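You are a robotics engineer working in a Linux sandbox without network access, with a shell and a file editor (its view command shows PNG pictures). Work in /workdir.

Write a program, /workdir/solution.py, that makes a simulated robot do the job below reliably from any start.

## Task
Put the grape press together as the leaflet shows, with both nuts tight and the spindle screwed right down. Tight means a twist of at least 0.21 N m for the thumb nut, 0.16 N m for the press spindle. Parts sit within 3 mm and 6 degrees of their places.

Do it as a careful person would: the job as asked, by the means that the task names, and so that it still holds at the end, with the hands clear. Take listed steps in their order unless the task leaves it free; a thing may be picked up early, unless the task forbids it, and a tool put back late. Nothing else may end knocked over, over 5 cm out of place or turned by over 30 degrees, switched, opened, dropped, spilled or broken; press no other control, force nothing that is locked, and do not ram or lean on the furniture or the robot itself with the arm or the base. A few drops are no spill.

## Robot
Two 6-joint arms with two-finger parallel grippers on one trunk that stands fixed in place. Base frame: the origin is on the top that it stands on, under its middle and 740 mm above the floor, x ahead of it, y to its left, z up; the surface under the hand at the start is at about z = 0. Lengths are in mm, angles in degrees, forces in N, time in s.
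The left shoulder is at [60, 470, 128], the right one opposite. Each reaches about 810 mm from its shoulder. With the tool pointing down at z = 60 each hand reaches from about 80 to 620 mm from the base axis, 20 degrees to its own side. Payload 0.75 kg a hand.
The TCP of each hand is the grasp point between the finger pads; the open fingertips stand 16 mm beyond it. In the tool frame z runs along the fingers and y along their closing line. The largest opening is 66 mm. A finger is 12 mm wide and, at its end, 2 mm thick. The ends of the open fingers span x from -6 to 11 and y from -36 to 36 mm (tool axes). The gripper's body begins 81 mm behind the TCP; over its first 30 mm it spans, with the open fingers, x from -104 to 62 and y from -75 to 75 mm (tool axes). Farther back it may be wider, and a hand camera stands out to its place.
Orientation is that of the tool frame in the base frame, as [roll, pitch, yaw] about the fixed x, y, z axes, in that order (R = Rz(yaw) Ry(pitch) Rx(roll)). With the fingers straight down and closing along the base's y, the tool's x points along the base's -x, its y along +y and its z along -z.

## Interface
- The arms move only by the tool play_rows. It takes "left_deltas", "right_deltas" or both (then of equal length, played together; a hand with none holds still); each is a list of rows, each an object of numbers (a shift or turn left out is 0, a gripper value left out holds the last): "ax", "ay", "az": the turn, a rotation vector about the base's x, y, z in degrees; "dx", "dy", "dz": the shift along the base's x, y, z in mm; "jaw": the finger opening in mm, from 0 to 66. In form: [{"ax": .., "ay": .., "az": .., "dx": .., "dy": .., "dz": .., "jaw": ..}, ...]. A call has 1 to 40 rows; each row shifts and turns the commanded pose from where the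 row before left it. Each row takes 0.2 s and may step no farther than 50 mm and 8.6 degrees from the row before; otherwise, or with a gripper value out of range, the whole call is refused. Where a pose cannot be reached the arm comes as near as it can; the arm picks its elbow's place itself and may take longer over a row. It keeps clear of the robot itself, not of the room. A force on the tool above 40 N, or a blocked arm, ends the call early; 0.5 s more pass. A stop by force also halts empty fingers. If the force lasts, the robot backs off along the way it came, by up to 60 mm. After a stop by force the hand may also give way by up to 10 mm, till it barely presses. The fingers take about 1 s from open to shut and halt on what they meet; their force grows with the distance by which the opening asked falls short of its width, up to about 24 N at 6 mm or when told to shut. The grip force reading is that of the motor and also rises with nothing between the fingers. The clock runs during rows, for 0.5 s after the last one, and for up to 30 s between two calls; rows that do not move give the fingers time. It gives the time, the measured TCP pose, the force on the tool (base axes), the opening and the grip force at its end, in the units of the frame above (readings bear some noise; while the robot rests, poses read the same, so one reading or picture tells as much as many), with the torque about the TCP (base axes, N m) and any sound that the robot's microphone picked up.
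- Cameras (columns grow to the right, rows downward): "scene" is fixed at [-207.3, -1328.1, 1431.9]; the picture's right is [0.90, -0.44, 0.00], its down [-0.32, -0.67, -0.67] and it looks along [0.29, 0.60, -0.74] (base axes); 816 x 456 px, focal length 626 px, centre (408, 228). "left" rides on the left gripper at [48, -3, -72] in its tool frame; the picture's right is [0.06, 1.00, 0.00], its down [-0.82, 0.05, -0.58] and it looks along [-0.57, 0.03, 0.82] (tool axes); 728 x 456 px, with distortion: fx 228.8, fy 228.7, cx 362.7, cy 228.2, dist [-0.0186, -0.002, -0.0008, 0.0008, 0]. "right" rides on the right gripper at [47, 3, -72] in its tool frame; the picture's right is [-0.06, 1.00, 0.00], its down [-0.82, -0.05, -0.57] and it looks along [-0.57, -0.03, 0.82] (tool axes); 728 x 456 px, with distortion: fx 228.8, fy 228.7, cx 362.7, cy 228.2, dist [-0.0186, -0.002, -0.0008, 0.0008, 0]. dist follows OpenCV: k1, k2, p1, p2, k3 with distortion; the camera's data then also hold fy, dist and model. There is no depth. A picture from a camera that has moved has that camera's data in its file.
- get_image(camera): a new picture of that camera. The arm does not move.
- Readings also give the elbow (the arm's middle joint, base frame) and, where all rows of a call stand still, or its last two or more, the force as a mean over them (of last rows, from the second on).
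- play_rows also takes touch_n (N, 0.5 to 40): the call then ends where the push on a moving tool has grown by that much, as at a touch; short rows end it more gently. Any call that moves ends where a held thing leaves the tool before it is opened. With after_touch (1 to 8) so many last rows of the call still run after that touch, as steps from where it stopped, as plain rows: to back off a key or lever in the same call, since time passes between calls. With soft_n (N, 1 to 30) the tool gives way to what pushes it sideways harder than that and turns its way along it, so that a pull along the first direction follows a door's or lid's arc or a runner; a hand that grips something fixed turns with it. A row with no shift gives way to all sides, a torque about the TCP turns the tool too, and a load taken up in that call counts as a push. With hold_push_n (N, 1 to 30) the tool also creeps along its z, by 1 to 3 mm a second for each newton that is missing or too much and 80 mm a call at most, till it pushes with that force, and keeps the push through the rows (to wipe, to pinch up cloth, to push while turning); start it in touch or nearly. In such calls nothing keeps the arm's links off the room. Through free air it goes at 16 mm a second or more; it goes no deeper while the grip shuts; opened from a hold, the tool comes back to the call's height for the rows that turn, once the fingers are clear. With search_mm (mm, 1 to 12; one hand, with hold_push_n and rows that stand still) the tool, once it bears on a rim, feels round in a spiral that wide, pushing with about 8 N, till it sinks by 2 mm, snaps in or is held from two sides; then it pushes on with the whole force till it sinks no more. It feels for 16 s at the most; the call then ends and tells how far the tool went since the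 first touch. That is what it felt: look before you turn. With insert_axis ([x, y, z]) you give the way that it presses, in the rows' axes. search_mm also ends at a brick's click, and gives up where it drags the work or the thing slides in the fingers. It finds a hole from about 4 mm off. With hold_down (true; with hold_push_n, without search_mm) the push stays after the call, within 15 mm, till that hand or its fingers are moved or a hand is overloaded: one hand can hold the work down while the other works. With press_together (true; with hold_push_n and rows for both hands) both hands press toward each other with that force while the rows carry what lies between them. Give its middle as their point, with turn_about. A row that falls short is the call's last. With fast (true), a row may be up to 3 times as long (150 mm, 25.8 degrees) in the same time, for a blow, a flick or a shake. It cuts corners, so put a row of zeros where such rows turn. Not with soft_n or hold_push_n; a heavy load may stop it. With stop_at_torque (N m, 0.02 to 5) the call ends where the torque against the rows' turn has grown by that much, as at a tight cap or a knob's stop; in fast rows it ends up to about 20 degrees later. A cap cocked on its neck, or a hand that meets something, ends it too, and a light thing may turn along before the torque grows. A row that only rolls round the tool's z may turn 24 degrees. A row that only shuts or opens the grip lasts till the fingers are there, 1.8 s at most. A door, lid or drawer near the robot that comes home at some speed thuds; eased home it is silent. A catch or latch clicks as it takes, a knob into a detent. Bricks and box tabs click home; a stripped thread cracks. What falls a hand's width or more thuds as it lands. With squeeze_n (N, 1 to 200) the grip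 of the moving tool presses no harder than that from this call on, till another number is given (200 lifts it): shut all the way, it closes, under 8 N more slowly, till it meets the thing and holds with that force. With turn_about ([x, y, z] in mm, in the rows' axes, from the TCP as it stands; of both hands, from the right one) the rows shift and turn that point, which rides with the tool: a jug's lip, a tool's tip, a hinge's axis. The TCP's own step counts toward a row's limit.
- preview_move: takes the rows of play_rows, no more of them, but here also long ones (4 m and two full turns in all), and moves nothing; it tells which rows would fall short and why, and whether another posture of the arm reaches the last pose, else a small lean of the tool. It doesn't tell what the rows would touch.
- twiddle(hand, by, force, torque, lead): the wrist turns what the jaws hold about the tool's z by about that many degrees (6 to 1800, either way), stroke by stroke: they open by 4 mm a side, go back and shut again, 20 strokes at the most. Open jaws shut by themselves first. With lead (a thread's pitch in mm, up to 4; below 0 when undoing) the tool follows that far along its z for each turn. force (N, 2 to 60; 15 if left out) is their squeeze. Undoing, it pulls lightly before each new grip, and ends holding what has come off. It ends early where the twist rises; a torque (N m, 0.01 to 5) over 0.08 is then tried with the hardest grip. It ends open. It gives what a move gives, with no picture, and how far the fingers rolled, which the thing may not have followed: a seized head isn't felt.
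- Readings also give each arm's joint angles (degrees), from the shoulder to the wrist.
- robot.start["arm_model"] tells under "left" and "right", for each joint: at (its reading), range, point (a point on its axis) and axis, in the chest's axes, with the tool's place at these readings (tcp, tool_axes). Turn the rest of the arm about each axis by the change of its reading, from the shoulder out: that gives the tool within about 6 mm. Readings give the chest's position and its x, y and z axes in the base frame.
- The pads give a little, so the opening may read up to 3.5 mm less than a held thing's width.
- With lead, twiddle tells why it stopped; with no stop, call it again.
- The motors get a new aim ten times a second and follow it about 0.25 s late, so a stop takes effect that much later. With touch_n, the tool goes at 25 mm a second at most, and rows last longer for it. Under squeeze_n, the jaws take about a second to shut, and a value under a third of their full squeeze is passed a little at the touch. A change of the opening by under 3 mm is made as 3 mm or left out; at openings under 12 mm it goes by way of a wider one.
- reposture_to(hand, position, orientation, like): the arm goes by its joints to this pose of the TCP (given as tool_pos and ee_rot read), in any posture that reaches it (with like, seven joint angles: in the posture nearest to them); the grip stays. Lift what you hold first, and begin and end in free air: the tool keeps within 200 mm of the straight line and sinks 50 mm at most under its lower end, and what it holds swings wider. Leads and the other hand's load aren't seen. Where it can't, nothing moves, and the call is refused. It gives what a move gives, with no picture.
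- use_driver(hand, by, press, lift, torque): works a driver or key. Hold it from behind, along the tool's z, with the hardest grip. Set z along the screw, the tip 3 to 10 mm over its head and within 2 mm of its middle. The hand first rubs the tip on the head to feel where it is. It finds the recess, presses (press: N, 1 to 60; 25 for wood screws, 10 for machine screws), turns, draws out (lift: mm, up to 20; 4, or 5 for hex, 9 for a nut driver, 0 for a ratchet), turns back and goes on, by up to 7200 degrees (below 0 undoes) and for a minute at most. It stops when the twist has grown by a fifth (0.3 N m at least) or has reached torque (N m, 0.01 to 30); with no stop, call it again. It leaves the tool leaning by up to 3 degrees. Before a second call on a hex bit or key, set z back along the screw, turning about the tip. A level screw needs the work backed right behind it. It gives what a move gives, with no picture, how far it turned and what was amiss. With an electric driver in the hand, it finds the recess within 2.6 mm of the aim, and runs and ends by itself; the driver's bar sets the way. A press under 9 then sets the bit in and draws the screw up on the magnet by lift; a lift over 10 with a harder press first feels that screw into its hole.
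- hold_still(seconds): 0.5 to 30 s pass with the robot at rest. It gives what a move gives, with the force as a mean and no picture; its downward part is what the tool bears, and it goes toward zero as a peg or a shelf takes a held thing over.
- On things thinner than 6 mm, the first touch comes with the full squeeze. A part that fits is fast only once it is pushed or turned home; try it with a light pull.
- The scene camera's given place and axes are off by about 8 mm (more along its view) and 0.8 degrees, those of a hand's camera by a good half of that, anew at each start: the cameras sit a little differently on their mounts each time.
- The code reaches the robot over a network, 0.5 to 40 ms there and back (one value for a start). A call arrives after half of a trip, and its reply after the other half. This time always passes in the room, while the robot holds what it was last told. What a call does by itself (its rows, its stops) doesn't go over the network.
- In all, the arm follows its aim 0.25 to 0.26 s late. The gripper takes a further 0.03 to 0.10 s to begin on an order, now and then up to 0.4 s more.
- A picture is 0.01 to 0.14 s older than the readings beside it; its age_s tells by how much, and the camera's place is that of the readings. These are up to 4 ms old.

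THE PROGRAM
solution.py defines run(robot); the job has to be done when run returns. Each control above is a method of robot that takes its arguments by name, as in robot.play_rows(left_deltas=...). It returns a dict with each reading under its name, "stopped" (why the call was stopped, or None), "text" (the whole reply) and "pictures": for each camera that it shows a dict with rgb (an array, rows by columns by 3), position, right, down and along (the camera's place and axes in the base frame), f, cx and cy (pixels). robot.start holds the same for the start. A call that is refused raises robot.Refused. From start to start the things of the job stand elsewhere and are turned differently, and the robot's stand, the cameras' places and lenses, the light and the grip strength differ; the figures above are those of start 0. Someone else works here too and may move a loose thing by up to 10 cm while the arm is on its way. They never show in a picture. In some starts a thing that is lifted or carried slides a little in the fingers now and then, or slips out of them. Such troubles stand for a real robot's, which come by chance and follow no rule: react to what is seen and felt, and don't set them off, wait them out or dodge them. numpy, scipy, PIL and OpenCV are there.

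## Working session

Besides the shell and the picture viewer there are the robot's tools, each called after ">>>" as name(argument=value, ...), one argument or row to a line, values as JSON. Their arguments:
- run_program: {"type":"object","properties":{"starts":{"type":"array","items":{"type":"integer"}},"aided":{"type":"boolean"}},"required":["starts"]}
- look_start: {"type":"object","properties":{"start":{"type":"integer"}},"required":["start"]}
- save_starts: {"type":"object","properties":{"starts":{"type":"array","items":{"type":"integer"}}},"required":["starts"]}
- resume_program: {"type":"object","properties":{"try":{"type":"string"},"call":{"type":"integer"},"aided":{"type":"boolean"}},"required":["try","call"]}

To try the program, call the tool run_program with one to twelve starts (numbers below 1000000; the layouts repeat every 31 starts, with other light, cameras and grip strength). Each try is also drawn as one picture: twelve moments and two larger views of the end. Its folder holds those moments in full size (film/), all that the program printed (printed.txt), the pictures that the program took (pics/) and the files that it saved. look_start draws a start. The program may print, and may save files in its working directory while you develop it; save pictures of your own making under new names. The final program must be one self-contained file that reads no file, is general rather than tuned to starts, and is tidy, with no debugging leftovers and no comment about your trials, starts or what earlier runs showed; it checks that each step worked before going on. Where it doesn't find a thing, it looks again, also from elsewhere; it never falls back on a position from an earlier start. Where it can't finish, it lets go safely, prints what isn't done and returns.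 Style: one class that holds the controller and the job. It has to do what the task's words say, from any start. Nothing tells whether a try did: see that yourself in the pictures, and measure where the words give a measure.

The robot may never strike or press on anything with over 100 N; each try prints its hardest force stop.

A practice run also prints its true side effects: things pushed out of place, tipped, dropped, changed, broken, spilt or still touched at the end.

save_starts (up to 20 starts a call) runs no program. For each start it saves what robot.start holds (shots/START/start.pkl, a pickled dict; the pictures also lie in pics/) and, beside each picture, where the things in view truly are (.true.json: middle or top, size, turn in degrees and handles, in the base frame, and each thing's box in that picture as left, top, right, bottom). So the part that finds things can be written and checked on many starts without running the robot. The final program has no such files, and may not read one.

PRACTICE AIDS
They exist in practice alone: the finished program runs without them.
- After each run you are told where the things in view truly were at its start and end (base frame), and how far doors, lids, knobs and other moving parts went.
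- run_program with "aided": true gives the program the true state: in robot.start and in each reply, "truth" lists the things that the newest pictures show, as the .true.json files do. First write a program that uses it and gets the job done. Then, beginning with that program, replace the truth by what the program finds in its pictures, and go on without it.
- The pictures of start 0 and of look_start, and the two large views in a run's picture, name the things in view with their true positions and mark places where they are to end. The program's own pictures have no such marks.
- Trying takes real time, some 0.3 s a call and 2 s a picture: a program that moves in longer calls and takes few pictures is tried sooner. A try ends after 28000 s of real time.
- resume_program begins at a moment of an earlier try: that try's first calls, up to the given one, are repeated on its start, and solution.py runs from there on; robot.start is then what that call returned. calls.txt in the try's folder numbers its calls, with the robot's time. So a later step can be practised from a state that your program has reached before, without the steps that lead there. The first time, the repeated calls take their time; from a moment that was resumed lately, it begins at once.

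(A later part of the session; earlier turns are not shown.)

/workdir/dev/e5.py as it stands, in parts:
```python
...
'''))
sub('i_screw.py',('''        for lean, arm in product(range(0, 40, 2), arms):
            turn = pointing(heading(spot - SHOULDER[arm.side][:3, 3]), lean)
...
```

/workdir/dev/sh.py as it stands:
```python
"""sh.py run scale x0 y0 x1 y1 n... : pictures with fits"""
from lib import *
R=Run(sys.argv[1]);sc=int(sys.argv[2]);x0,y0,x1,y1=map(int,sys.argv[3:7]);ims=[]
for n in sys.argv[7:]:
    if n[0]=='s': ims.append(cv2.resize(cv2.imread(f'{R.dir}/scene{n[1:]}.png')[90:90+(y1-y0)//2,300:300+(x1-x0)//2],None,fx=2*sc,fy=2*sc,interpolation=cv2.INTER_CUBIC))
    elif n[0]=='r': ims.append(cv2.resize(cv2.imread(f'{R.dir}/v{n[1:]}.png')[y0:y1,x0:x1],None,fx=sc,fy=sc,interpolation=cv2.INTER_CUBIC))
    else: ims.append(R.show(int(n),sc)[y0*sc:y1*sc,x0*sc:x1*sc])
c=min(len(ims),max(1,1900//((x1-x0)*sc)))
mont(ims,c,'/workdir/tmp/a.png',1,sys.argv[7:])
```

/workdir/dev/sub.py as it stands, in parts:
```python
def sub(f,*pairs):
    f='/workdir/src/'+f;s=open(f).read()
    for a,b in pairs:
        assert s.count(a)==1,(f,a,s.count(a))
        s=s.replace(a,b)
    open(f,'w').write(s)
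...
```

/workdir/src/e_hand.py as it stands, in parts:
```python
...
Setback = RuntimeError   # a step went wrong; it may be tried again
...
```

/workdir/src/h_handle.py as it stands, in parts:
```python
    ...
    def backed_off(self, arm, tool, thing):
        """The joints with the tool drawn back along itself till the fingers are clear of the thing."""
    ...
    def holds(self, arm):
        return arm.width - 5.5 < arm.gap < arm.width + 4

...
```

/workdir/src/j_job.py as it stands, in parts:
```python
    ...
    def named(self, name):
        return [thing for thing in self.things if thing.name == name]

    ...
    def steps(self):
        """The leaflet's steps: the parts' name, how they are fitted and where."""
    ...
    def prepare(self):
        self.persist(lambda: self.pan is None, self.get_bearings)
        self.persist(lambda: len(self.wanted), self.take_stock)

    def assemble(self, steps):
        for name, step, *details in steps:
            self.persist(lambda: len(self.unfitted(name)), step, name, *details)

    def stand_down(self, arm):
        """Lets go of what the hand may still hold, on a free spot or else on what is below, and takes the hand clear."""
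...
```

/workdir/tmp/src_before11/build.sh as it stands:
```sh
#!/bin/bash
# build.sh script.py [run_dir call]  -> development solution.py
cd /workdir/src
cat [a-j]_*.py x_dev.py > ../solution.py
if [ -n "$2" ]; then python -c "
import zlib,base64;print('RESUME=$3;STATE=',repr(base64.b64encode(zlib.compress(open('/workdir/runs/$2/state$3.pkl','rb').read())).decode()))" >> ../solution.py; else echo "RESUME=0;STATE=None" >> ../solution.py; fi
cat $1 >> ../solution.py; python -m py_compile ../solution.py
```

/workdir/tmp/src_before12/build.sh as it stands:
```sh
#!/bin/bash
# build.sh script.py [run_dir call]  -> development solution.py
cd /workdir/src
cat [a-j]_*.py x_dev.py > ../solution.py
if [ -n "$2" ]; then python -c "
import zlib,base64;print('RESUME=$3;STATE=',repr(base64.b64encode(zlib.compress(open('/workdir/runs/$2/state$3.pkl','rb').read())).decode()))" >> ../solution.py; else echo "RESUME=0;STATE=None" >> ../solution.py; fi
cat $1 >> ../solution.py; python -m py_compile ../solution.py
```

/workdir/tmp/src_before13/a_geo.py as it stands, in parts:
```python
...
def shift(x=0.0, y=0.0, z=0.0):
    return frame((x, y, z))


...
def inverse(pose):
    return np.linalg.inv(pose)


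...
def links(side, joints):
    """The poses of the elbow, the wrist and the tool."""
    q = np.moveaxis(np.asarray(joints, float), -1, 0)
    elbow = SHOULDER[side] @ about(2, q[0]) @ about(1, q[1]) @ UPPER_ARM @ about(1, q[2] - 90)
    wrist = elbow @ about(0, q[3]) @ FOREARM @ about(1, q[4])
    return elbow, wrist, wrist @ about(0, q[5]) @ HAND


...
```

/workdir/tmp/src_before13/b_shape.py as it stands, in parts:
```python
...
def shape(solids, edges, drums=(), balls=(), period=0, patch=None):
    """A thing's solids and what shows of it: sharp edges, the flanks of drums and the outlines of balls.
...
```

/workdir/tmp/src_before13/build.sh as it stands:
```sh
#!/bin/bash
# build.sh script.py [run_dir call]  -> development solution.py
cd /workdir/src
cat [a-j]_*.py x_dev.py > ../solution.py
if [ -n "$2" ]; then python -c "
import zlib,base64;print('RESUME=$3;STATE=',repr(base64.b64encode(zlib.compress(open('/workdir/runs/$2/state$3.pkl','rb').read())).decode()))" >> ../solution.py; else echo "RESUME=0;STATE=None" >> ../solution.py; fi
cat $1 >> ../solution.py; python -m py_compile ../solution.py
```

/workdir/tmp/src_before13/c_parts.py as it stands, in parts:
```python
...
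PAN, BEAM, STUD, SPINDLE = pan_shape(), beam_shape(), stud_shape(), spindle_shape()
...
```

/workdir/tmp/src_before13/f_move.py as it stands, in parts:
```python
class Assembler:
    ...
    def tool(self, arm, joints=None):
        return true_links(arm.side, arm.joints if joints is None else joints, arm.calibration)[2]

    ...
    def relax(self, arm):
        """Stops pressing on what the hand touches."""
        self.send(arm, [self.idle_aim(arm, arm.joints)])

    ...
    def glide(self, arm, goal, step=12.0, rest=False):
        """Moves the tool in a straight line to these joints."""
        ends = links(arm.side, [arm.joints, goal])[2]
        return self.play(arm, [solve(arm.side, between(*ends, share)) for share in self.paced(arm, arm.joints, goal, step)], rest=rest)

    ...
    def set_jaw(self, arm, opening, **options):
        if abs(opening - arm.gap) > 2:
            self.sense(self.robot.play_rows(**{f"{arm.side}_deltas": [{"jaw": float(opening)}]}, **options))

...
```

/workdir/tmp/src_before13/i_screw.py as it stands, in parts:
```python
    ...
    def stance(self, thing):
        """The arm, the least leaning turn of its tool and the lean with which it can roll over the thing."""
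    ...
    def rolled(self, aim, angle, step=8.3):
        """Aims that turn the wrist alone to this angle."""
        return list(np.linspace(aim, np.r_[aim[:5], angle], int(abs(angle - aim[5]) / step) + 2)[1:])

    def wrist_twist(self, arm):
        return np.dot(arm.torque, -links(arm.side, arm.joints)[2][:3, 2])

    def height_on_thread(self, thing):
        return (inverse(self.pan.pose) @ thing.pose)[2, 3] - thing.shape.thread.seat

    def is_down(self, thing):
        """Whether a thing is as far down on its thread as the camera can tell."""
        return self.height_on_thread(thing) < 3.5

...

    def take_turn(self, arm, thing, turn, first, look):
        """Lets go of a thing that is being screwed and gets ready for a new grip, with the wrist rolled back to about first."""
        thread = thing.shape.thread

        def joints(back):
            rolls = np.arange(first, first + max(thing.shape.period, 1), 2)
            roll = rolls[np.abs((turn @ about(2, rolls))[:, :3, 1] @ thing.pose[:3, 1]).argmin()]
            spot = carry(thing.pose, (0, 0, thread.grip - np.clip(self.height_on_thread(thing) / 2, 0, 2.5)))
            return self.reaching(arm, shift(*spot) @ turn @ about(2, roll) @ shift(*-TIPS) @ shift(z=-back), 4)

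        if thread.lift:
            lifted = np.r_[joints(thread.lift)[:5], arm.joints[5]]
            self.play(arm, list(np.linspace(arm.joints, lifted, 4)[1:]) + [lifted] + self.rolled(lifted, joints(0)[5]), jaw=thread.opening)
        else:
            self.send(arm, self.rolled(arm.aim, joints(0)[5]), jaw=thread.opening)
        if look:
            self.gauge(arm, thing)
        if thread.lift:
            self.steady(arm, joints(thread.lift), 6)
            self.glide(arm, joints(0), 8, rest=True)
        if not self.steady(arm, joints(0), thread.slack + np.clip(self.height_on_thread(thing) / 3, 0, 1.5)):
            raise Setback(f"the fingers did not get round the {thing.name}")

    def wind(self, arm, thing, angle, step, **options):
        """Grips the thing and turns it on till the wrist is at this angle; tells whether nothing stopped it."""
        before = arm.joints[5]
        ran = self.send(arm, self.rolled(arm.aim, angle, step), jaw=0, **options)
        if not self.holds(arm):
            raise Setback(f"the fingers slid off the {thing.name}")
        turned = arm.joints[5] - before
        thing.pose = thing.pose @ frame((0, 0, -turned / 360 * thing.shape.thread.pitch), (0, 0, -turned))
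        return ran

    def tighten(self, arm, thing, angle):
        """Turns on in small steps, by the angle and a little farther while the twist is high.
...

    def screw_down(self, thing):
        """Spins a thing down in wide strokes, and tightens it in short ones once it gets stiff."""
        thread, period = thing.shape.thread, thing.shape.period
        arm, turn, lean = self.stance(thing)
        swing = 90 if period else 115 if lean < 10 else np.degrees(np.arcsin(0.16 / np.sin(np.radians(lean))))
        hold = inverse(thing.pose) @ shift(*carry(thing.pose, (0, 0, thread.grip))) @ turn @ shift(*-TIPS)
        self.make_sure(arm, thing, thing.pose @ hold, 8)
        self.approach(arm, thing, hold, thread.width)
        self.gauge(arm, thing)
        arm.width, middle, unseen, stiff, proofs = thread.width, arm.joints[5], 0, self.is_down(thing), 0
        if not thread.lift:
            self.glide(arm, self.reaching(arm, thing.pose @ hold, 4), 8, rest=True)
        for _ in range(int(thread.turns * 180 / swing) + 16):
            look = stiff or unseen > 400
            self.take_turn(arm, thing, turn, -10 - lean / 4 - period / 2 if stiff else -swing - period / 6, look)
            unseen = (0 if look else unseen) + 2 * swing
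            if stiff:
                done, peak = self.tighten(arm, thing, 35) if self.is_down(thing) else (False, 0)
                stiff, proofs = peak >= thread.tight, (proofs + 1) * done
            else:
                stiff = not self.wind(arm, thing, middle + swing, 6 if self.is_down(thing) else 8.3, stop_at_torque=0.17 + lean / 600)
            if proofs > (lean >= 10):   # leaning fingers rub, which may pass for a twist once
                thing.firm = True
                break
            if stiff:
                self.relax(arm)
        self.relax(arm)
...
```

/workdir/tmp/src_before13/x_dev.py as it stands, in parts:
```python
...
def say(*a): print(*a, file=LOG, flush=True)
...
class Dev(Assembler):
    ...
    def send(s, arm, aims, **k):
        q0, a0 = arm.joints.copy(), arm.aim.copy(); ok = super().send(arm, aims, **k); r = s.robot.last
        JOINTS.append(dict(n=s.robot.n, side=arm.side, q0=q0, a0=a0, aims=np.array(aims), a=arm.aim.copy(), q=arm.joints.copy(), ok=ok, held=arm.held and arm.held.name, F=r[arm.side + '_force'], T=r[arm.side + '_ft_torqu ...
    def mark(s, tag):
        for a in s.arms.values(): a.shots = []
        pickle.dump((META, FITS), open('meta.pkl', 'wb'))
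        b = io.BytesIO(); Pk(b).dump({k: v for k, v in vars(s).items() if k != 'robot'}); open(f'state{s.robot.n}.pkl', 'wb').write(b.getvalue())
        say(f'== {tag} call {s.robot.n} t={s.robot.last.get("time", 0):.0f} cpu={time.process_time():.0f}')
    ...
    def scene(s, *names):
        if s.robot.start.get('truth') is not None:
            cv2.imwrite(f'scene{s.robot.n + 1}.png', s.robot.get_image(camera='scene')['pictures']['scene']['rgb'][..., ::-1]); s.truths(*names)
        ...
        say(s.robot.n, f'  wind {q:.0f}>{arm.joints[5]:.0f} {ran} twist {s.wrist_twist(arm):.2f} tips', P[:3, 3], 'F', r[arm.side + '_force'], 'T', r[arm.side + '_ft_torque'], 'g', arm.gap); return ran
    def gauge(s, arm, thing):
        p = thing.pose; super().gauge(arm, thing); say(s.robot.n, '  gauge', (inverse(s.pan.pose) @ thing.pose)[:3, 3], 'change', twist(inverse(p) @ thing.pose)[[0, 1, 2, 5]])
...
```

```bash
cd /workdir/dev; for s in 5 13 2 14 15 37 38; do python sm.py 047_start$s | awk 'NR==1 || !/ stave /' | cut -c1-230; done
```

```text
# 047_start5
  79 + 79 stock  t=188 cpu=75 
 107 + 28 drain  t=219 cpu=78  [drain r w17 t30 c2.4] 25.7 41.1 L3 6.7 0.9
 534 + 30 hoop   t=735 cpu=143  [hoop l w19 t0 c2.6] 25.0 41.9 L4 L1 8.4 0.1
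 577 + 43 pressing t=815 cpu=165  [press r w34 t42 c3.5] 24.0 40.2 blind L7 L0 74.1 65.7 1.2
 616 + 39 beam   t=880 cpu=169  [beam l w32 t10 c1.2] 19.4 38.4 41.6 L3 39.5 39.6 35.6 33.6 31.6 29.0 28.7 27.3 25.4 25.4 23.9 22.5 18.5 15.1 14.4 1.4
 655 + 39 thumb  t=934 cpu=173  [thumb l w30 t1 c0.3] 21.8 30.4 30.4 L4 15.3 13.5 13.4 13.4 13.5 9.5 9.3 6.1 6.2 4.8 4.7 1.0
 715 + 60 thumb  t=1125 cpu=184  stance left 0 g174.8 g173.1 g171.6 g170.6 g169.1 stop g168. !!the fingers did not get round the thumb nut. stance left 0 g167.2 g167.7 tw0.29 tw0.37
 748 + 33 thumb  t=1174 cpu=188  [thumb l w30 t35 c3.2] 21.3 29.8 29.8 L2 13.6 9.0 8.0 7.2 6.8 4.9 3.7 -0.1
 933 +185 thumb  t=1586 cpu=198  stance left 24 g175.5 stop g174.7 g173.6 g172. g170.3 g169.1 g167.4 stop g167. tw0.05 tw-0.01 tw-0.04 tw0.01 tw0.31 tw0.39 g167.8 tw-0.08 tw-0.04 tw0.06 tw0.05 tw0.28 tw0.46
 987 + 54 spindle t=1679 cpu=214  [spind r w9 t26 c8.3] 21.9 37.9 !!the place for the spindle is out of reach. 0.7 [spind r w9 t180 c2.3] 22.8 39.5 L6 33.7 -2.3
1058 + 71 spindle t=1935 cpu=225  stance left 6 g138.7 g135.6 g132.8 g130.2 stop g127.7 tw0.26 tw0.35
1066 +  8 end    t=1949 cpu=225 
# 047_start13
  87 + 87 stock  t=223 cpu=100 
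 115 + 28 drain  t=257 cpu=102  [drain r w17 t2 c0.1] 25.3 40.7 L4 9.6 6.6 0.1
 529 + 29 hoop   t=790 cpu=168  [hoop l w19 t1 c3.1] 23.7 39.9 L2 7.1 6.5 6.1
 559 + 30 pressing t=856 cpu=187  [press r w34 t10 c0.6] 23.3 43.9 blind L1 67.5 -0.7
 593 + 34 beam   t=913 cpu=190  [beam l w32 t24 c2.4] 16.4 36.4 40.0 L2 34.9 30.7 29.9 26.6 25.9 25.7 19.2 19.4 17.4 17.4 1.5 0.9
 632 + 39 thumb  t=966 cpu=196  [thumb l w30 t1 c0.4] 20.3 28.4 28.4 L3 14.6 13.6 10.4 9.5 8.6 6.5 6.3 5.8 4.1 4.6 1.7 1.4
 686 + 54 thumb  t=1148 cpu=203  stance left 0 g176.8 g174.4 g172.3 g170.9 g169.6 stop g167.8 tw0.26 tw0.23 tw0.18 tw0.12 tw0.10 tw0.03 tw-0.09 tw0.33 tw0.38
 735 + 49 thumb  t=1216 cpu=207  [thumb l w30 t42 c5.6] 21.2 22.0 22.0 L9 13.2 12.1 11.1 11.2 11.2 11.2 11.3 11.1 11.2 11.1 11.1 4.2 6.5 3.8 -0.5
 787 + 52 thumb  t=1392 cpu=214  stance right 0 g176.6 g175.3 g174. g172.3 g170.4 stop g168.4 tw-0.10 tw0.15 tw0.26 tw0.31 tw0.34 tw0.47
 825 + 38 spindle t=1447 cpu=231  [spind r w9 t156 c2.0] 22.0 37.0 L3 L8 L2 33.5 -1.2
 898 + 73 spindle t=1697 cpu=246  stance right 10 g138.5 g135.4 g133.1 g130.7 g128.7 stop g127.8 tw0.32 g127.7 tw0.29 tw0.25
 903 +  5 end    t=1704 cpu=246 
# 047_start2
  79 + 79 stock  t=192 cpu=74 
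 107 + 28 drain  t=222 cpu=76  [drain r w17 t2 c1.4] 24.6 40.7 L4 6.2 1.0
 488 + 34 hoop   t=732 cpu=148  [hoop l w19 t0 c2.6] 20.4 37.5 L2 L7 9.5 4.8 0.4
 521 + 33 pressing t=799 cpu=162  [press r w34 t10 c1.5] 23.2 39.4 blind L4 70.2 1.8 0.9
 566 + 45 beam   t=877 cpu=166  [beam l w32 t0 c0.9] 20.0 35.4 42.8 L3 41.9 39.5 39.2 37.2 36.3 35.6 34.4 32.7 32.2 31.6 29.2 29.0 28.1 27.7 24.9 24.1 21.7 19.3 14.9 14.9 1.8 1.8
 601 + 35 thumb  t=933 cpu=170  [thumb l w30 t19 c2.1] 20.7 28.4 28.4 L2 15.9 11.7 12.5 10.6 11.6 10.4 9.3 7.8 6.5 5.4 5.4 -2.2
 717 +116 thumb  t=1234 cpu=184  stance left 12 g175.6 g174.4 g173.4 g171.8 g170.4 g169.2 g168. stop g168.3 tw0.35 tw0.45 g168. !!the fingers did not get round the thumb nut. stance left 10 g168. g168.1 tw0.47 g168.1 tw0.52
 777 + 60 thumb  t=1335 cpu=189  [thumb l w30 t37 c3.3] 22.1 34.5 34.5 L2 16.2 15.8 14.4 14.0 13.5 13.5 13.2 13.4 13.2 13.3 8.8 8.6 8.7 8.6 8.6 8.6 8.6 8.6 8.6 8.9 9.9 10.4 13.8 16.7 19.5 19.0 19.0 19.0 L1 11.7 8.8 6.6 6.2 5.2 4.9
 821 + 44 thumb  t=1510 cpu=197  stance left 6 g177.1 g175.4 g174.3 g172. g170.1 stop g168.6 tw0.32 tw0.27
 850 + 29 spindle t=1556 cpu=206  [spind r w9 t162 c5.2] 23.0 37.8 L3 35.1 30.9 -0.8
 909 + 59 spindle t=1780 cpu=219  stance left 2 g138.4 g135.4 g132.7 g130.2 g128.2 stop g127.8 tw0.33
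 914 +  5 end    t=1786 cpu=219 
# 047_start14
  79 + 79 stock  t=194 cpu=80 
 109 + 30 drain  t=228 cpu=82  [drain r w17 t1 c0.2] 20.8 40.8 L3 6.5 -0.1
 526 + 29 hoop   t=802 cpu=157  [hoop l w19 t0 c2.7] 21.5 40.7 L4 3.0 3.6 3.9
 558 + 32 pressing t=871 cpu=177  [press r w34 t10 c0.5] 22.0 37.4 blind L3 73.4 66.8 -0.2
 600 + 42 beam   t=941 cpu=181  [beam l w32 t24 c4.9] 21.1 36.2 47.0 L6 40.4 36.8 34.5 29.9 31.8 31.8 30.7 25.9 25.2 24.9 25.0 21.2 16.8 17.3 0.5
 629 + 29 thumb  t=977 cpu=186  [thumb l w30 t19 c2.1] 20.1 33.8 33.8 L4 10.2 0.8 7.3 -0.9
 801 +172 thumb  t=1347 cpu=201  stance left 20 g176.6 g175.5 g174.2 g173.1 g171.6 g170.6 g169.5 stop g169.4 tw0.22 tw0.30 tw0.31 g169. !!the fingers did not get round the thumb nut. stance left 20 g168.8 g169. tw0.39 g168.5 tw0.4
 845 + 44 thumb  t=1400 cpu=206  [thumb l w30 t9 c2.6] 23.2 31.1 31.1 L7 15.4 13.4 13.4 10.4 10.6 11.0 9.7 7.6 5.3 6.1 -1.3
 909 + 64 thumb  t=1599 cpu=218  stance right 0 g176.9 g175.6 g173.7 g172.1 g170.7 stop g169.1 !!the fingers did not get round the thumb nut. stance right 0 g169.2 g169. tw0.23 tw0.30 tw0.39
 939 + 30 spindle t=1666 cpu=241  [spind r w9 t180 c3.4] 23.3 38.4 blind L2 32.2 -2.5
1011 + 72 spindle t=1920 cpu=256  stance right 10 g138. g137. g134.8 g132.3 g129.7 stop g126.8 tw0.29 tw0.33 g127.7 tw0.33
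1016 +  5 end    t=1926 cpu=256 
# 047_start15
  79 + 79 stock  t=192 cpu=77 
 106 + 27 drain  t=224 cpu=79  [drain r w17 t2 c0.4] 24.0 41.5 L2 8.9 0.2
 549 + 28 hoop   t=766 cpu=141  [hoop l w19 t20 c4.3] 25.3 38.6 L1 6.4 2.1 0.1
 576 + 27 pressing t=808 cpu=145  [press r w34 t1 c0.3] 23.0 39.2 L4 71.1 1.2
 643 + 67 beam   t=920 cpu=150  [beam l w32 t36 c6.2] 19.7 37.6 0.2 [beam r w32 t25 c2.7] 12.8 35.1 46.1 L2 40.0 39.3 39.0 38.8 38.0 37.3 36.1 34.1 34.1 33.0 30.0 30.0 27.8 27.7 26.4 22.5 23.0 17.2 17.0 2.2 2.1
 707 + 64 thumb  t=1036 cpu=169  [thumb l w30 t42 c4.5] !!the thumb nut has moved. [thumb l w30 t36 c4.6] 19.8 blind 28.8 28.8 L4 14.0 12.9 10.1 7.8 7.6 6.8 6.1 5.1 5.1 0.7
 756 + 49 thumb  t=1230 cpu=176  stance right 8 g175.5 g173. g171.4 g170.2 g169.2 stop g167.8 tw0.28 tw0.36 tw0.41
 790 + 34 thumb  t=1274 cpu=179  [thumb l w30 t43 c4.7] 20.7 28.0 28.0 L5 8.3 0.1 0.1 0.0
 859 + 69 thumb  t=1488 cpu=190  stance right 0 g175.8 g175.7 g174.4 g172.8 g167.6 g166. stop g168.2 !!the fingers did not get round the thumb nut. stance right 0 g168.4 g169.1 tw-0.07 tw0.06 tw0.28 tw0.30 tw0.39
 894 + 35 spindle t=1555 cpu=211  [spind r w9 t18 c8.8] 21.3 37.2 blind L5 34.5 30.8 -2.3
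 957 + 63 spindle t=1801 cpu=223  stance right 0 g138.8 g136.1 g133.6 g131.1 g128.5 stop g128.7 tw0.32
 962 +  5 end    t=1806 cpu=223 
# 047_start37
  79 + 79 stock  t=195 cpu=77 
 120 + 41 drain  t=240 cpu=79  [drain r w17 t2 c0.1] 21.4 36.0 L2 12.4 8.5 7.6 7.4 21.9 L3 L7 9.1 0.0
 503 + 41 hoop   t=764 cpu=147  [hoop l w19 t1 c3.0] !!the hoop has moved. [hoop l w19 t20 c3.6] 22.5 39.1 L1 10.1 4.7 0.1
 536 + 33 pressing t=831 cpu=166  [press r w34 t0 c0.1] 23.6 39.8 blind L3 70.2 -0.0
 607 + 71 beam   t=955 cpu=171  [beam l w32 t30 c10.1] 15.4 34.8 -0.1 [beam r w32 t25 c4.2] 18.3 39.0 45.1 L3 44.4 41.1 41.6 39.6 39.5 39.4 38.9 38.8 36.1 35.7 35.3 32.1 32.0 29.7 29.3 29.2 26.3 26.4 23.6 23.3 22.4 15.1 14.9 1.8 1
 642 + 35 thumb  t=1008 cpu=176  [thumb l w30 t30 c2.7] 20.8 32.4 32.4 L3 11.5 11.6 11.2 6.7 6.3 3.8 4.2 -0.6
 732 + 90 thumb  t=1261 cpu=184  stance right 14 g175.3 g173.6 g172. g170.2 g168.4 stop g166.6 tw0.27 tw0.36 tw0.39 g167.3 tw0.07 tw0.32 tw0.44
 770 + 38 thumb  t=1319 cpu=188  [thumb l w30 t24 c4.6] 20.5 36.8 36.8 L2 14.2 13.7 14.4 13.5 13.8 14.1 13.4 10.8 8.2 5.3 3.6 0.8
 813 + 43 thumb  t=1499 cpu=197  stance right 0 g175.4 g174.6 g172.7 g171.3 g170.3 stop g168.4 tw0.32 tw0.36 tw0.48
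 838 + 25 spindle t=1544 cpu=206  [spind r w9 t38 c2.8] 22.7 36.6 L1 32.9 -1.2
 899 + 61 spindle t=1765 cpu=217  stance right 0 g138.7 g137. g134.1 g132.4 g129.8 stop g127.7 tw0.31 tw0.34
 904 +  5 end    t=1771 cpu=217 
# 047_start38
  79 + 79 stock  t=185 cpu=74 
 108 + 29 drain  t=222 cpu=76  [drain r w17 t1 c0.0] 25.9 40.6 L6 8.9 0.7
 485 + 26 hoop   t=710 cpu=127  [hoop l w19 t30 c5.7] 22.9 40.4 L1 5.5 1.7 -1.0
 523 + 38 pressing t=783 cpu=144  [press r w34 t1 c0.0] 21.8 40.2 blind L5 L0 67.8 0.9
 589 + 66 beam   t=892 cpu=149  [beam l w32 t36 c10.0] 17.6 37.4 2.1 1.9 [beam r w32 t20 c4.2] 16.3 32.2 45.7 L3 40.1 38.7 36.6 34.2 34.1 33.3 31.9 31.5 29.1 29.1 27.6 25.9 24.9 23.4 20.4 17.9 17.6 2.4 2.6
 624 + 35 thumb  t=945 cpu=154  [thumb l w30 t30 c2.7] 22.3 31.2 31.2 L3 13.6 12.1 12.1 11.7 11.7 6.8 5.9 2.9 4.2 0.1
 790 +166 thumb  t=1313 cpu=168  stance left 20 g176.3 g175.2 g174. g172.4 g171.4 g169.5 stop g168.5 !!the fingers did not get round the thumb nut. stance left 20 g168.7 g168.3 tw0.09 tw0.08 tw-0.04 tw-0.04 tw0.06 tw0.34 tw0.33 g1
 869 + 79 thumb  t=1426 cpu=178  [thumb l w30 t12 c5.3] 23.7 0.7 [thumb r w30 t0 c1.8] <820 the held thing left the tool; the comma> !!the thumb nut did not come free. [thumb r w30 t10 c2.2] 19.9 37.5 37.5 L4 14.9 11.4 11.8 11.2 1
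 919 + 50 thumb  t=1606 cpu=186  stance right 0 g176.2 g174.3 g171.5 g171.5 g168.1 stop g168.9 tw0.30 tw0.36 tw0.41
 976 + 57 spindle t=1720 cpu=223  [spind r w9 t0 c3.4] <933 the held thing left the tool; the comma> !!the spindle did not come free. [spind r w9 t179 c3.4] 23.0 37.8 blind L4 33.8 -1.9
1039 + 63 spindle t=1957 cpu=236  stance right 8 g138.5 g136.6 g133.6 g131. g128. stop g127.8 tw0.33
1044 +  5 end    t=1962 cpu=236 
```

```bash
cd /workdir/runs; grep -E "^(94[1-9]|95[0-1]|95[89]|96[0-2]|97[2-4]|98[4-9]|100[0-2]|101[3-5]|104[0-9]|105[01]|107[0-5]) " 047_start4/trace.txt | cut -c1-210 | sed 's/play_ l //'
```

```text
941 16 d [ -0.5   2.1  -6.3 -12.3  28.2  80.8] p [381.2  23.7 239.7] q [52.6 28.8 48.2  4.6 85.3 91.3] F [7.2, -8.5, 2.7] T [-0.03, 0.0, -0.01] g 44.2 0.0 
942 9 d [  6.6  -7.8 -30.3   1.    0.3  -0.1] p [385.7  19.2 217.2] q [52.6 29.6 51.3  4.4 81.6 91.4] F [-6.8, 8.4, -7.0] T [-0.22, -0.06, -0.03] g 44.2 0.1 
943 23 d [   0.     0.     0.    25.   -54.  -165.6] p [386.2  16.4 223.1] q [ 52.8  29.5  50.5   4.3  81.4 -84.4] F [3.0, -4.5, 0.1] T [0.22, 0.22, 0.03] g 28.7 23.9 
944 28 d [ -5.9   8.9  35.3 -29.2  57.6 168. ] p [381.2  25.2 244.9] q [52.6 28.6 47.7  4.3 85.8 95.4] F [2.5, -2.6, -1.2] T [0.03, 0.0, 0.02] g 44.9 0.1 
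945 4 d [ -1.    0.2 -14.2   1.6   1.2  -0.3] p [379.8  27.5 235. ] q [52.6 28.5 49.4  4.3 85.5 95.5] F [-4.0, 5.5, -5.7] T [-0.18, -0.16, 0.02] g 44.9 0.0 
946 4 d [ 2.3 -3.3  0.9 -0.6 -0.5  0.1] p [380.7  24.5 239.3] q [52.7 28.9 48.   4.3 85.8 95.4] F [-7.4, 8.1, -7.6] T [-0.21, -0.15, 0.01] g 44.9 0.1 
947 9 d [  4.7  -6.1 -22.9   0.1   0.    0.2] p [386.7  17.4 215.5] q [52.7 30.  50.8  4.2 81.7 95.5] F [0.3, 0.0, -2.2] T [-0.25, -0.07, -0.02] g 44.9 0.0 
948 23 d [   0.     0.     0.    25.8  -55.2 -169.5] p [387.7  16.3 214.8] q [ 52.8  30.   51.1   4.   81.  -84.1] F [4.5, -5.6, 0.6] T [0.49, 0.37, 0.11] g 30.7 24.2 
950 1 d [ 1.8 -2.3 -0.4 -0.4 -0.3  0.5] p [388.   16.2 214.7] q [ 52.7  30.   51.1   4.   80.9 -84.3] F [6.1, -9.0, 1.6] T [0.75, 0.6, -0.05] g 30.7 24.3 
951 9 d [-12.5  16.1  58.8  -0.9  -0.9  -0.6] p [379.4  27.1 252.2] q [ 52.8  28.4  46.6   3.8  87.2 -84.2] F [-1.1, 0.7, -0.6] T [-0.02, 0.08, 0.02] g 0.0 12.2 STOP
958 15 d [ -1.2   2.3  -7.3 -10.8  23.7  76.3] p [382.4  24.  240.2] q [52.6 31.4 43.3  4.3 89.7 85.3] F [1.7, -1.1, -2.1] T [-0.05, -0.08, 0.02] g 44.2 0.1 
959 9 d [  5.2  -8.  -31.1   0.9   0.7  -0. ] p [387.3  17.7 209.8] q [52.6 32.7 46.9  4.3 85.6 85.8] F [-4.2, 5.7, -6.9] T [-0.19, -0.26, 0.01] g 44.2 0.0 
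960 4 d [ 1.9 -1.8 -0.1 -0.3 -0.1  0.2] p [389.   15.6 217.5] q [52.6 32.7 45.6  4.2 85.6 85.8] F [4.5, -7.3, 3.8] T [-0.02, 0.03, -0.03] g 44.2 0.0 
961 4 d [-1.7  1.6 -0.8  0.4  0.2 -0.1] p [386.7  18.2 214.5] q [52.6 32.2 47.   4.2 85.6 85.8] F [-1.7, 2.4, -2.3] T [0.05, 0.03, 0.02] g 44.2 0.2 
962 22 d [   0.     0.     0.    20.9  -47.5 -161.9] p [387.1  15.5 214.9] q [ 52.7  32.3  46.8   4.4  84.9 -83.8] F [8.7, -12.2, 5.8] T [0.44, 0.53, 0.04] g 30.0 24.7 
972 15 d [  1.5   4.   -5.6 -10.2  24.6  77.6] p [382.5  24.1 237.3] q [52.6 31.6 43.5  4.3 89.6 87.6] F [3.2, -3.1, -0.8] T [-0.28, -0.05, -0.01] g 43.9 0.0 
973 9 d [  5.2  -8.4 -29.9   0.6   0.4  -0.1] p [386.4  17.5 213. ] q [52.7 32.3 47.1  4.3 85.4 87.8] F [8.2, -11.9, 5.3] T [0.22, 0.14, 0.01] g 43.9 0.0 
974 22 d [   0.     0.     0.    20.8  -48.2 -162.9] p [387.   15.6 213.8] q [ 52.6  32.3  47.1   4.6  84.9 -82.9] F [6.9, -11.0, 0.6] T [0.5, 0.61, 0.03] g 30.0 24.1 
984 15 d [  3.2   4.5  -6.4 -10.5  23.5  78.1] p [384.   25.4 235.4] q [52.5 31.3 44.4  3.9 89.  87.7] F [3.4, -4.9, -1.0] T [-0.16, -0.09, -0.02] g 44.2 0.2 
985 8 d [  4.1  -9.2 -30.4   0.3   0.7   0. ] p [386.2  18.6 215.9] q [52.7 31.6 47.7  4.2 85.  87.8] F [-1.5, 0.8, -1.2] T [-0.09, -0.08, 0.01] g 44.2 0.0 
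986 22 d [   0.     0.     0.    21.   -47.7 -163.4] p [387.   16.5 218.7] q [ 52.7  31.7  47.3   4.1  84.6 -83.1] F [-2.5, 3.0, -2.9] T [-0.03, 0.03, 0.07] g 29.0 24.6 
987 28 d [ -4.7   7.5  30.1 -25.   52.2 171.8] p [383.   24.7 237.4] q [52.6 31.2 44.3  4.2 89.  97.5] F [1.7, -2.5, -0.9] T [-0.02, -0.07, 0.0] g 44.9 0.0 
988 9 d [  4.7  -7.2 -31.5   0.8   0.6  -0.1] p [387.   19.  213.4] q [52.6 31.8 47.8  4.1 85.  97.5] F [-1.4, 1.8, -2.3] T [-0.13, -0.1, 0.03] g 44.9 0.1 
989 23 d [   0.     0.     0.    22.1  -50.4 -172.7] p [387.   15.7 213.8] q [ 52.7  31.8  47.9   4.4  84.1 -83.1] F [7.4, -11.4, -0.9] T [0.46, 0.56, 0.03] g 30.0 24.1 
1000 14 d [ -0.5   6.9  12.8 -10.6  18.5  65.3] p [383.8  23.6 233.3] q [52.5 31.6 44.2  4.1 88.9 73.8] F [-0.9, 1.6, -4.9] T [-0.2, -0.05, -0.03] g 44.2 0.0 
1001 8 d [  4.8  -8.  -30.    0.6   0.6   0.1] p [387.2  17.8 209.9] q [52.7 32.3 47.7  4.1 84.9 73.9] F [4.7, -6.5, 2.9] T [0.1, 0.11, -0.01] g 44.2 0.1 
1002 21 d [   0.     0.     0.    19.2  -44.  -150.8] p [387.1  15.6 210.5] q [ 52.7  32.2  47.8   4.3  84.3 -84. ] F [3.3, -5.3, 0.6] T [0.46, 0.51, 0.06] g 30.0 23.5 
1013 15 d [  2.5   3.1  -4.7 -10.7  24.5  78. ] p [382.7  23.8 234.4] q [52.5 31.1 44.9  4.5 88.4 87.8] F [0.5, -0.6, -2.9] T [-0.19, -0.11, -0.03] g 44.6 0.1 
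1014 9 d [  5.4  -8.  -31.3   0.8   0.5   0.1] p [386.4  18.5 212. ] q [52.7 31.7 48.3  4.1 84.5 87.8] F [-1.1, 1.5, -2.1] T [-0.22, -0.08, 0.02] g 44.6 0.1 
1015 22 d [   0.     0.     0.    21.   -48.  -163.5] p [387.   16.3 212.4] q [ 52.6  31.7  48.4   4.5  83.9 -83.3] F [1.0, -2.8, -1.8] T [0.37, 0.44, 0.01] g 30.0 23.2 
1040 31 d [   0.     0.     0.    22.3  -49.8 -171.4] p [388.   16.7 211.8] q [52.6 31.5 48.8  4.1 83.4 88.8] F [-5.0, 5.5, -0.8] T [0.17, -0.1, -0.14] g 29.4 23.8 STOP
1041 1 d [-0.9  1.2 16.4 -1.5 -1.1  0. ] p [388.   16.6 212. ] q [52.6 31.5 48.7  4.2 83.4 89.1] F [-4.3, 4.6, -8.7] T [0.08, -0.09, -0.06] g 29.0 24.3 
1042 6 d [-6.   4.8 19.5  0.8  0.1 -1.6] p [384.   21.6 233.8] q [52.7 31.4 44.6  4.1 88.  88.9] F [-1.4, 1.9, -5.1] T [-0.06, -0.07, 0.05] g 45.2 0.0 
1044 5 d [-0.6  1.6 -0.9 -1.4  3.9 12.5] p [380.9  22.5 240.6] q [ 53.   30.7  44.5   3.8  88.4 101.8] F [0.5, -0.1, -2.9] T [-0.21, -0.12, -0.03] g 45.2 0.1 
1045 4 d [-2.3  2.4 -3.5  0.7  0.4 -0.1] p [379.7  25.6 229.4] q [ 53.   30.7  46.5   3.6  88.2 101.8] F [5.0, -6.7, 0.7] T [0.15, 0.2, -0.01] g 45.2 0.0 
1046 4 d [ 2.5 -2.3  0.9 -0.3 -0.4  0.1] p [381.6  23.9 238.4] q [ 53.   30.7  45.    3.4  88.4 101.8] F [-4.8, 7.0, -7.0] T [-0.25, -0.11, 0.01] g 45.2 0.0 
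1047 4 d [-1.7  2.4 -2.3  0.6  0.3  0. ] p [380.7  25.6 234.9] q [ 53.   30.7  45.5   3.3  88.7 101.8] F [-5.1, 6.5, -7.2] T [-0.21, -0.12, 0.02] g 45.2 0.0 
1048 4 d [ 1.9 -3.6 -2.1 -0.1 -0.1 -0.2] p [381.5  23.5 237.8] q [ 53.1  30.8  44.9   3.3  88.4 101.7] F [-1.2, 1.8, -1.7] T [0.05, 0.08, -0.04] g 45.2 0.1 
1049 4 d [-2.1  3.2 -1.5  0.5  0.3 -0.1] p [380.5  25.  232.9] q [ 53.1  30.8  45.6   3.2  88.5 101.7] F [7.8, -11.2, 5.4] T [0.15, 0.1, 0.01] g 45.2 0.0 
1050 4 d [ 1.6 -2.8  0.1 -0.3 -0.3 -0. ] p [381.8  22.2 234.2] q [ 53.1  31.3  44.7   3.2  88.4 101.6] F [8.4, -11.7, 6.3] T [0.21, 0.19, -0.05] g 45.2 0.1 
1051 9 d [  4.6  -4.6 -22.2  -0.6   0.5   0.4] p [384.3  18.3 210.6] q [ 52.9  31.3  49.3   4.   84.  101.6] F [-6.6, 8.0, -6.4] T [-0.15, -0.19, -0.01] g 45.2 0.1 
1070 1 d [ 3.  -0.6  2.1 -0.8 -0.2  1.1] p [388.9  17.8 211.4] q [52.5 31.6 48.8  4.2 83.4 92.1] F [-5.7, 6.8, -6.5] T [0.0, 0.05, 0.0] g 29.0 23.7 
1071 6 d [-9.   6.2 33.4 -0.4 -0.7 -1.2] p [382.2  20.8 236.8] q [52.8 31.3 44.3  4.3 88.3 91.6] F [-2.9, 2.8, -6.5] T [-0.21, -0.17, 0.05] g 45.2 0.0 
1073 5 d [  2.   -0.8 -13.2  -0.1   3.9   9.8] p [382.2  21.4 236.2] q [ 52.8  31.2  44.6   4.1  88.2 101.9] F [2.5, -3.6, 2.0] T [0.08, 0.16, 0.0] g 45.2 0.0 
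1074 9 d [  3.8  -5.2 -24.4   0.2   0.2   0.3] p [385.2  17.5 207.3] q [ 52.8  31.8  49.    4.2  84.  101.7] F [-3.5, 5.5, -5.0] T [-0.1, -0.08, -0.03] g 45.2 0.1 
1075 3 d [ 0.   0.   0.   0.4 -0.9 -3.3] p [387.2  16.2 208.5] q [52.8 31.8 48.8  4.  83.5 99.4] F [4.2, -4.9, -0.1] T [0.41, 0.5, 0.12] g 30.0 23.6 
```

```bash
cd /workdir/dev; python sh.py 047_start4 3 270 100 460 290 940 957 971 983 999 1012 1024 1035 1043 1064 1072 | tail -1; python - <<'EOF'
import cv2
a=cv2.imread('/workdir/tmp/a.png'); cv2.imwrite('/workdir/tmp/a.png',cv2.resize(a,None,fx=0.62,fy=0.62,interpolation=cv2.INTER_AREA))
EOF
```

```text
(no output)
```

View /workdir/tmp/a.png

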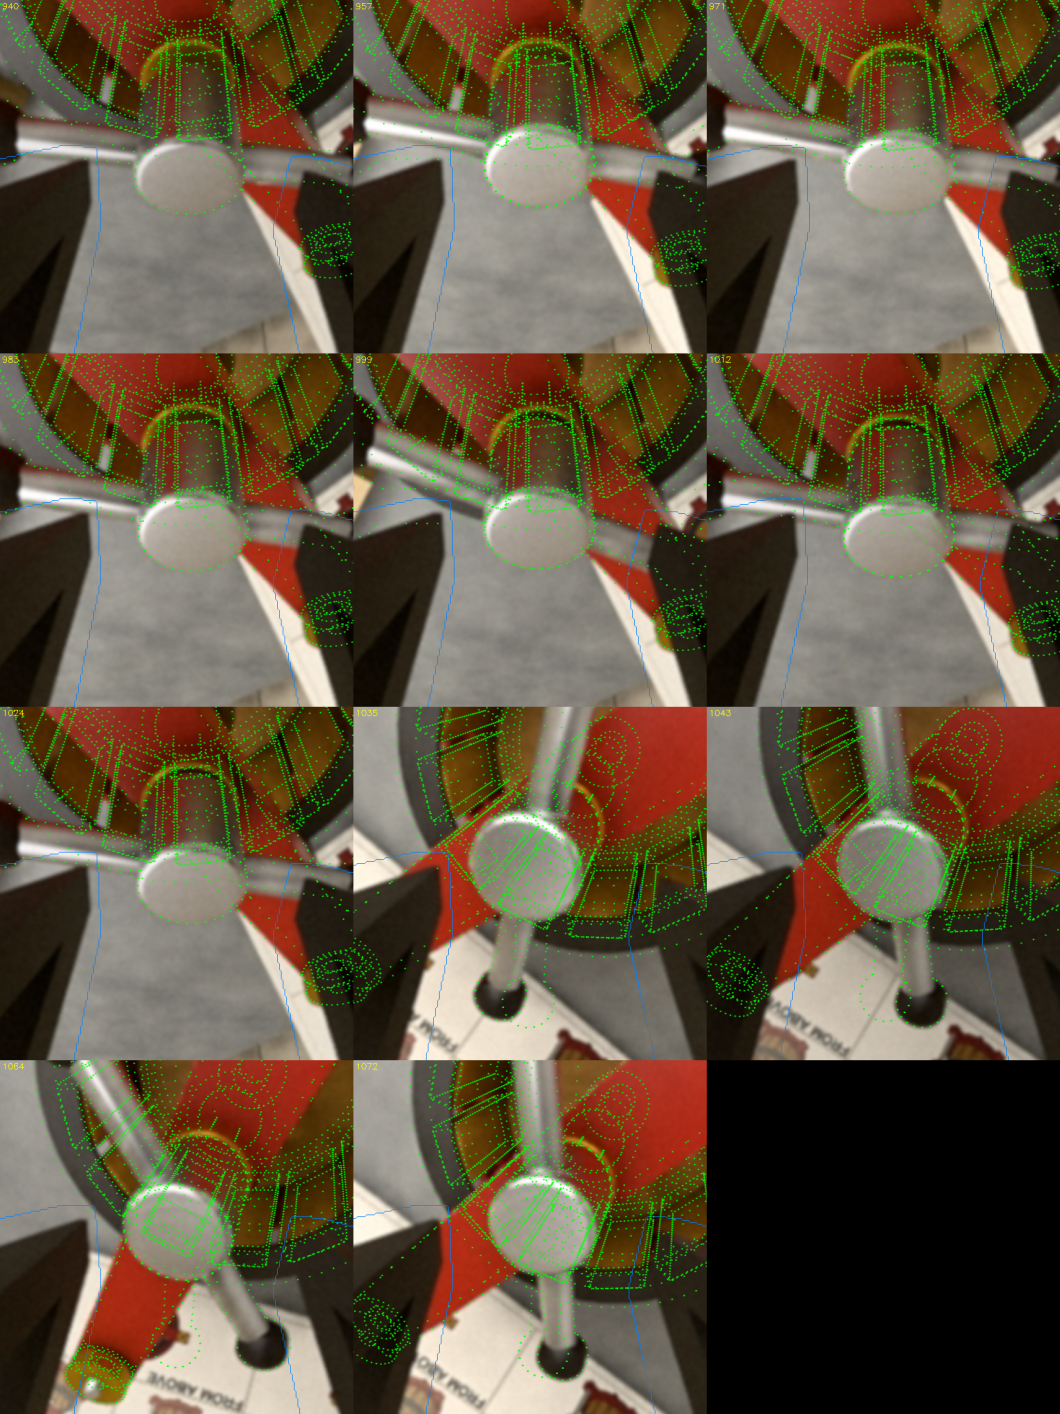

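```bash
cd /workdir/dev; python - <<'EOF'
from sub import *
sub('i_screw.py',
('''    def take_turn(self, arm, thing, turn, first, look):
        """Lets go of a thing that is being screwed and gets ready for a new grip, with the wrist rolled back to about first."""''',
'''    def take_turn(self, arm, thing, turn, first, tips, look):
        """Lets go of a thing that is being screwed and gets ready for a new stroke: with the wrist rolled back to about first,
        and the fingertips at this height on the thing."""'''),
('(0, 0, thread.grip - np.clip(self.height_on_thread(thing) / 2, 0, 2.5))','(0, 0, tips - np.clip(self.height_on_thread(thing) / 2, 0, 2.5))'),
('''        if not self.holds(arm):
            raise Setback(f"the fingers slid off the {thing.name}")''',
'''        if not -5.5 < arm.gap - arm.width < 8:   # leaning fingers stand wider
            self.relax(arm)
            self.set_jaw(arm, thing.shape.thread.opening)
            raise Setback(f"the fingers slid off the {thing.name}")'''),
('''    def screw_down(self, thing):''','''    def lever(self, arm, tight):
        """Turns the open fingers gently against the spindle's bar, as they would slip on its hub too soon.

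        Tells whether the twist got high enough, and gives its peak."""
        twists, start = [0], arm.aim[5]
        for angle in np.arange(48, 84, 0.7):
            if not self.send(arm, self.rolled(arm.aim, start + angle)):
                break
            twists.append(self.wrist_twist(arm))
            if twists[-1] > tight + 0.16:
                break
        self.send(arm, self.rolled(arm.aim, arm.aim[5] - 20))
        return max(twists) > tight + 0.16, max(twists)

    def screw_down(self, thing):'''),
('''            look = stiff or unseen > 400
            self.take_turn(arm, thing, turn, -10 - lean / 4 - period / 2 if stiff else -swing - period / 6, look)''',
'''            look, by_bar = stiff or unseen > 400, stiff and thing.shape is SPINDLE
            first = -10 - lean / 4 - period / 2 if stiff else -swing - period / 6
            self.take_turn(arm, thing, turn, first, thread.grip - 8 * by_bar, look)'''),
('''            if stiff:
                done, peak = self.tighten(arm, thing, 35) if self.is_down(thing) else (False, 0)
                stiff, proofs''','''            if stiff and not self.is_down(thing):
                stiff, proofs = False, 0
            elif stiff:
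                done, peak = self.lever(arm, thread.tight) if by_bar else self.tighten(arm, thing, 35)
                stiff, proofs'''))
sub('x_dev.py',('''    def gauge(s, arm, thing):''','''    def lever(s, arm, tight):
        n = len(JOINTS); r = super().lever(arm, tight); P = inverse(s.pan.pose) @ s.tool(arm) @ shift(z=16)
        say(s.robot.n, '  lever', r, 'from', round(JOINTS[n]['a0'][5]), 'tips', P[:3, 3], ' '.join(f"{j['q'][5] - JOINTS[n]['a0'][5]:.1f}:{np.dot(j['T'], -links(arm.side, j['q'])[2][:3, 2]):.2f}" for j in JOINTS[n:])); return r
    def gauge(s, arm, thing):'''))
EOF
cat > ../src/s5.py <<'EOF'
MOST_TRIES = 5
def script(d):
    if not STATE: d.prepare(); d.mark('stock')
    CUR.n = 1
    st = d.steps()
    d.assemble([st[4], st[6]])
    d.scene('pan', 'spindle')
    sp = d.named('spindle')[0]
    arm, turn, lean = d.stance(sp)
    for tight in (0.3, 0.55, 0.9):
        d.take_turn(arm, sp, turn, -104, 57, True); d.lever(arm, tight); d.relax(arm)
    d.take_turn(arm, sp, turn, -104, 57, True)
    d.glide(arm, d.backed_off(arm, d.tool(arm), sp), 8)
    for a in sorted(d.arms.values(), key=lambda arm: arm.parked): d.stand_down(a)
    d.scene('pan', 'spindle', 'bar')
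EOF
cd ../src; sed -n '/def screw_down/,$p' i_screw.py; ./build.sh s5.py; cd ../dev; python sm.py 047_start4 | awk 'NR==1 || !/ stave /' | cut -c1-300 | sed -n '6,12p'
```

```text
    def screw_down(self, thing):
        """Spins a thing down in wide strokes, and tightens it in short ones once it gets stiff."""
        thread, period = thing.shape.thread, thing.shape.period
        arm, turn, lean = self.stance(thing)
        swing = 90 if period else 115 if lean < 10 else np.degrees(np.arcsin(0.16 / np.sin(np.radians(lean))))
        hold = inverse(thing.pose) @ shift(*carry(thing.pose, (0, 0, thread.grip))) @ turn @ shift(*-TIPS)
        self.make_sure(arm, thing, thing.pose @ hold, 8)
        self.approach(arm, thing, hold, thread.width)
        self.gauge(arm, thing)
        arm.width, middle, unseen, stiff, proofs = thread.width, arm.joints[5], 0, self.is_down(thing), 0
        if not thread.lift:
            self.glide(arm, self.reaching(arm, thing.pose @ hold, 4), 8, rest=True)
        for _ in range(int(thread.turns * 180 / swing) + 16):
            look, by_bar = stiff or unseen > 400, stiff and thing.shape is SPINDLE
            first = -10 - lean / 4 - period / 2 if stiff else -swing - period / 6
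            self.take_turn(arm, thing, turn, first, thread.grip - 8 * by_bar, look)
            unseen = (0 if look else unseen) + 2 * swing
            if stiff and not self.is_down(thing):
                stiff, proofs = False, 0
            elif stiff:
                done, peak = self.lever(arm, thread.tight) if by_bar else self.tighten(arm, thing, 35)
                stiff, proofs = peak >= thread.tight, (proofs + 1) * done
            else:
                stiff = not self.wind(arm, thing, middle + swing, 6 if self.is_down(thing) else 8.3, stop_at_torque=0.17 + lean / 600)
            if proofs > (lean >= 10):   # leaning fingers rub, which may pass for a twist once
                thing.firm = True
                break
            if stiff:
                self.relax(arm)
        self.relax(arm)
        self.set_jaw(arm, thread.opening)
        self.glide(arm, self.backed_off(arm, self.tool(arm), thing), 8)
        if not thing.firm:
            raise Setback(f"the {thing.name} does not screw down")
 601 + 32 beam   t=897 cpu=184  [beam l w32 t20 c2.2] 20.6 36.6 42.0 L1 32.2 25.9 26.0 22.7 21.2 17.7 15.7 2.2 2.1
 630 + 29 thumb  t=935 cpu=189  [thumb l w30 t1 c0.5] 22.1 28.2 28.2 L1 12.0 12.0 6.3 5.3 5.4 -0.6
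 681 + 51 thumb  t=1106 cpu=196  stance left 0 g176. g175.9 g174.1 g172.3 g170.8 stop g169.4 tw0.32 tw0.43
 716 + 35 thumb  t=1161 cpu=199  [thumb l w30 t43 c6.4] 19.3 27.9 27.9 L2 13.2 10.6 9.8 9.8 9.8 9.3 7.2 7.3 5.9 5.0 4.1 -3.8
 881 +165 thumb  t=1490 cpu=212  stance right 28 g172.7 g170.3 g168.8 g169.1 g167. stop g166.1 !!the fingers did not get round the thumb nut. stance right 28 g166.3 g166.5 tw0.00 tw0.07 tw0.21 tw0.31 tw0.40 g166.5 tw-0.11 tw-0.06 tw0.16 tw0.30 tw0.36 tw0.41
 931 + 50 spindle t=1561 cpu=231  [spind r w11.5 t1 c10.1] 22.8 39.5 0.5 [spind r w9 t24 c2.6] 22.1 39.7 L3 L1 L0 29.6 -0.5
1075 +144 end    t=1905 cpu=273  stance left 18 g138.6 !!the fingers slid off the spindle. <951 the held thing left the tool; the comma> stance left 16 g137. !!the fingers slid off the spindle. <965 the held thing left the tool; the comma> stance left 16 g136.1 !!the fingers slid off the spindle. <9
```

```bash
cd /workdir/dev; python - <<'EOF'
from sub import *
sub('i_screw.py',('unseen = (0 if look else unseen) + 2 * swing','unseen = (0 if look else unseen) + (np.inf if by_bar else 2 * swing)'))
EOF
cd ../src; ./build.sh s5.py
```

```text
(no output)
```

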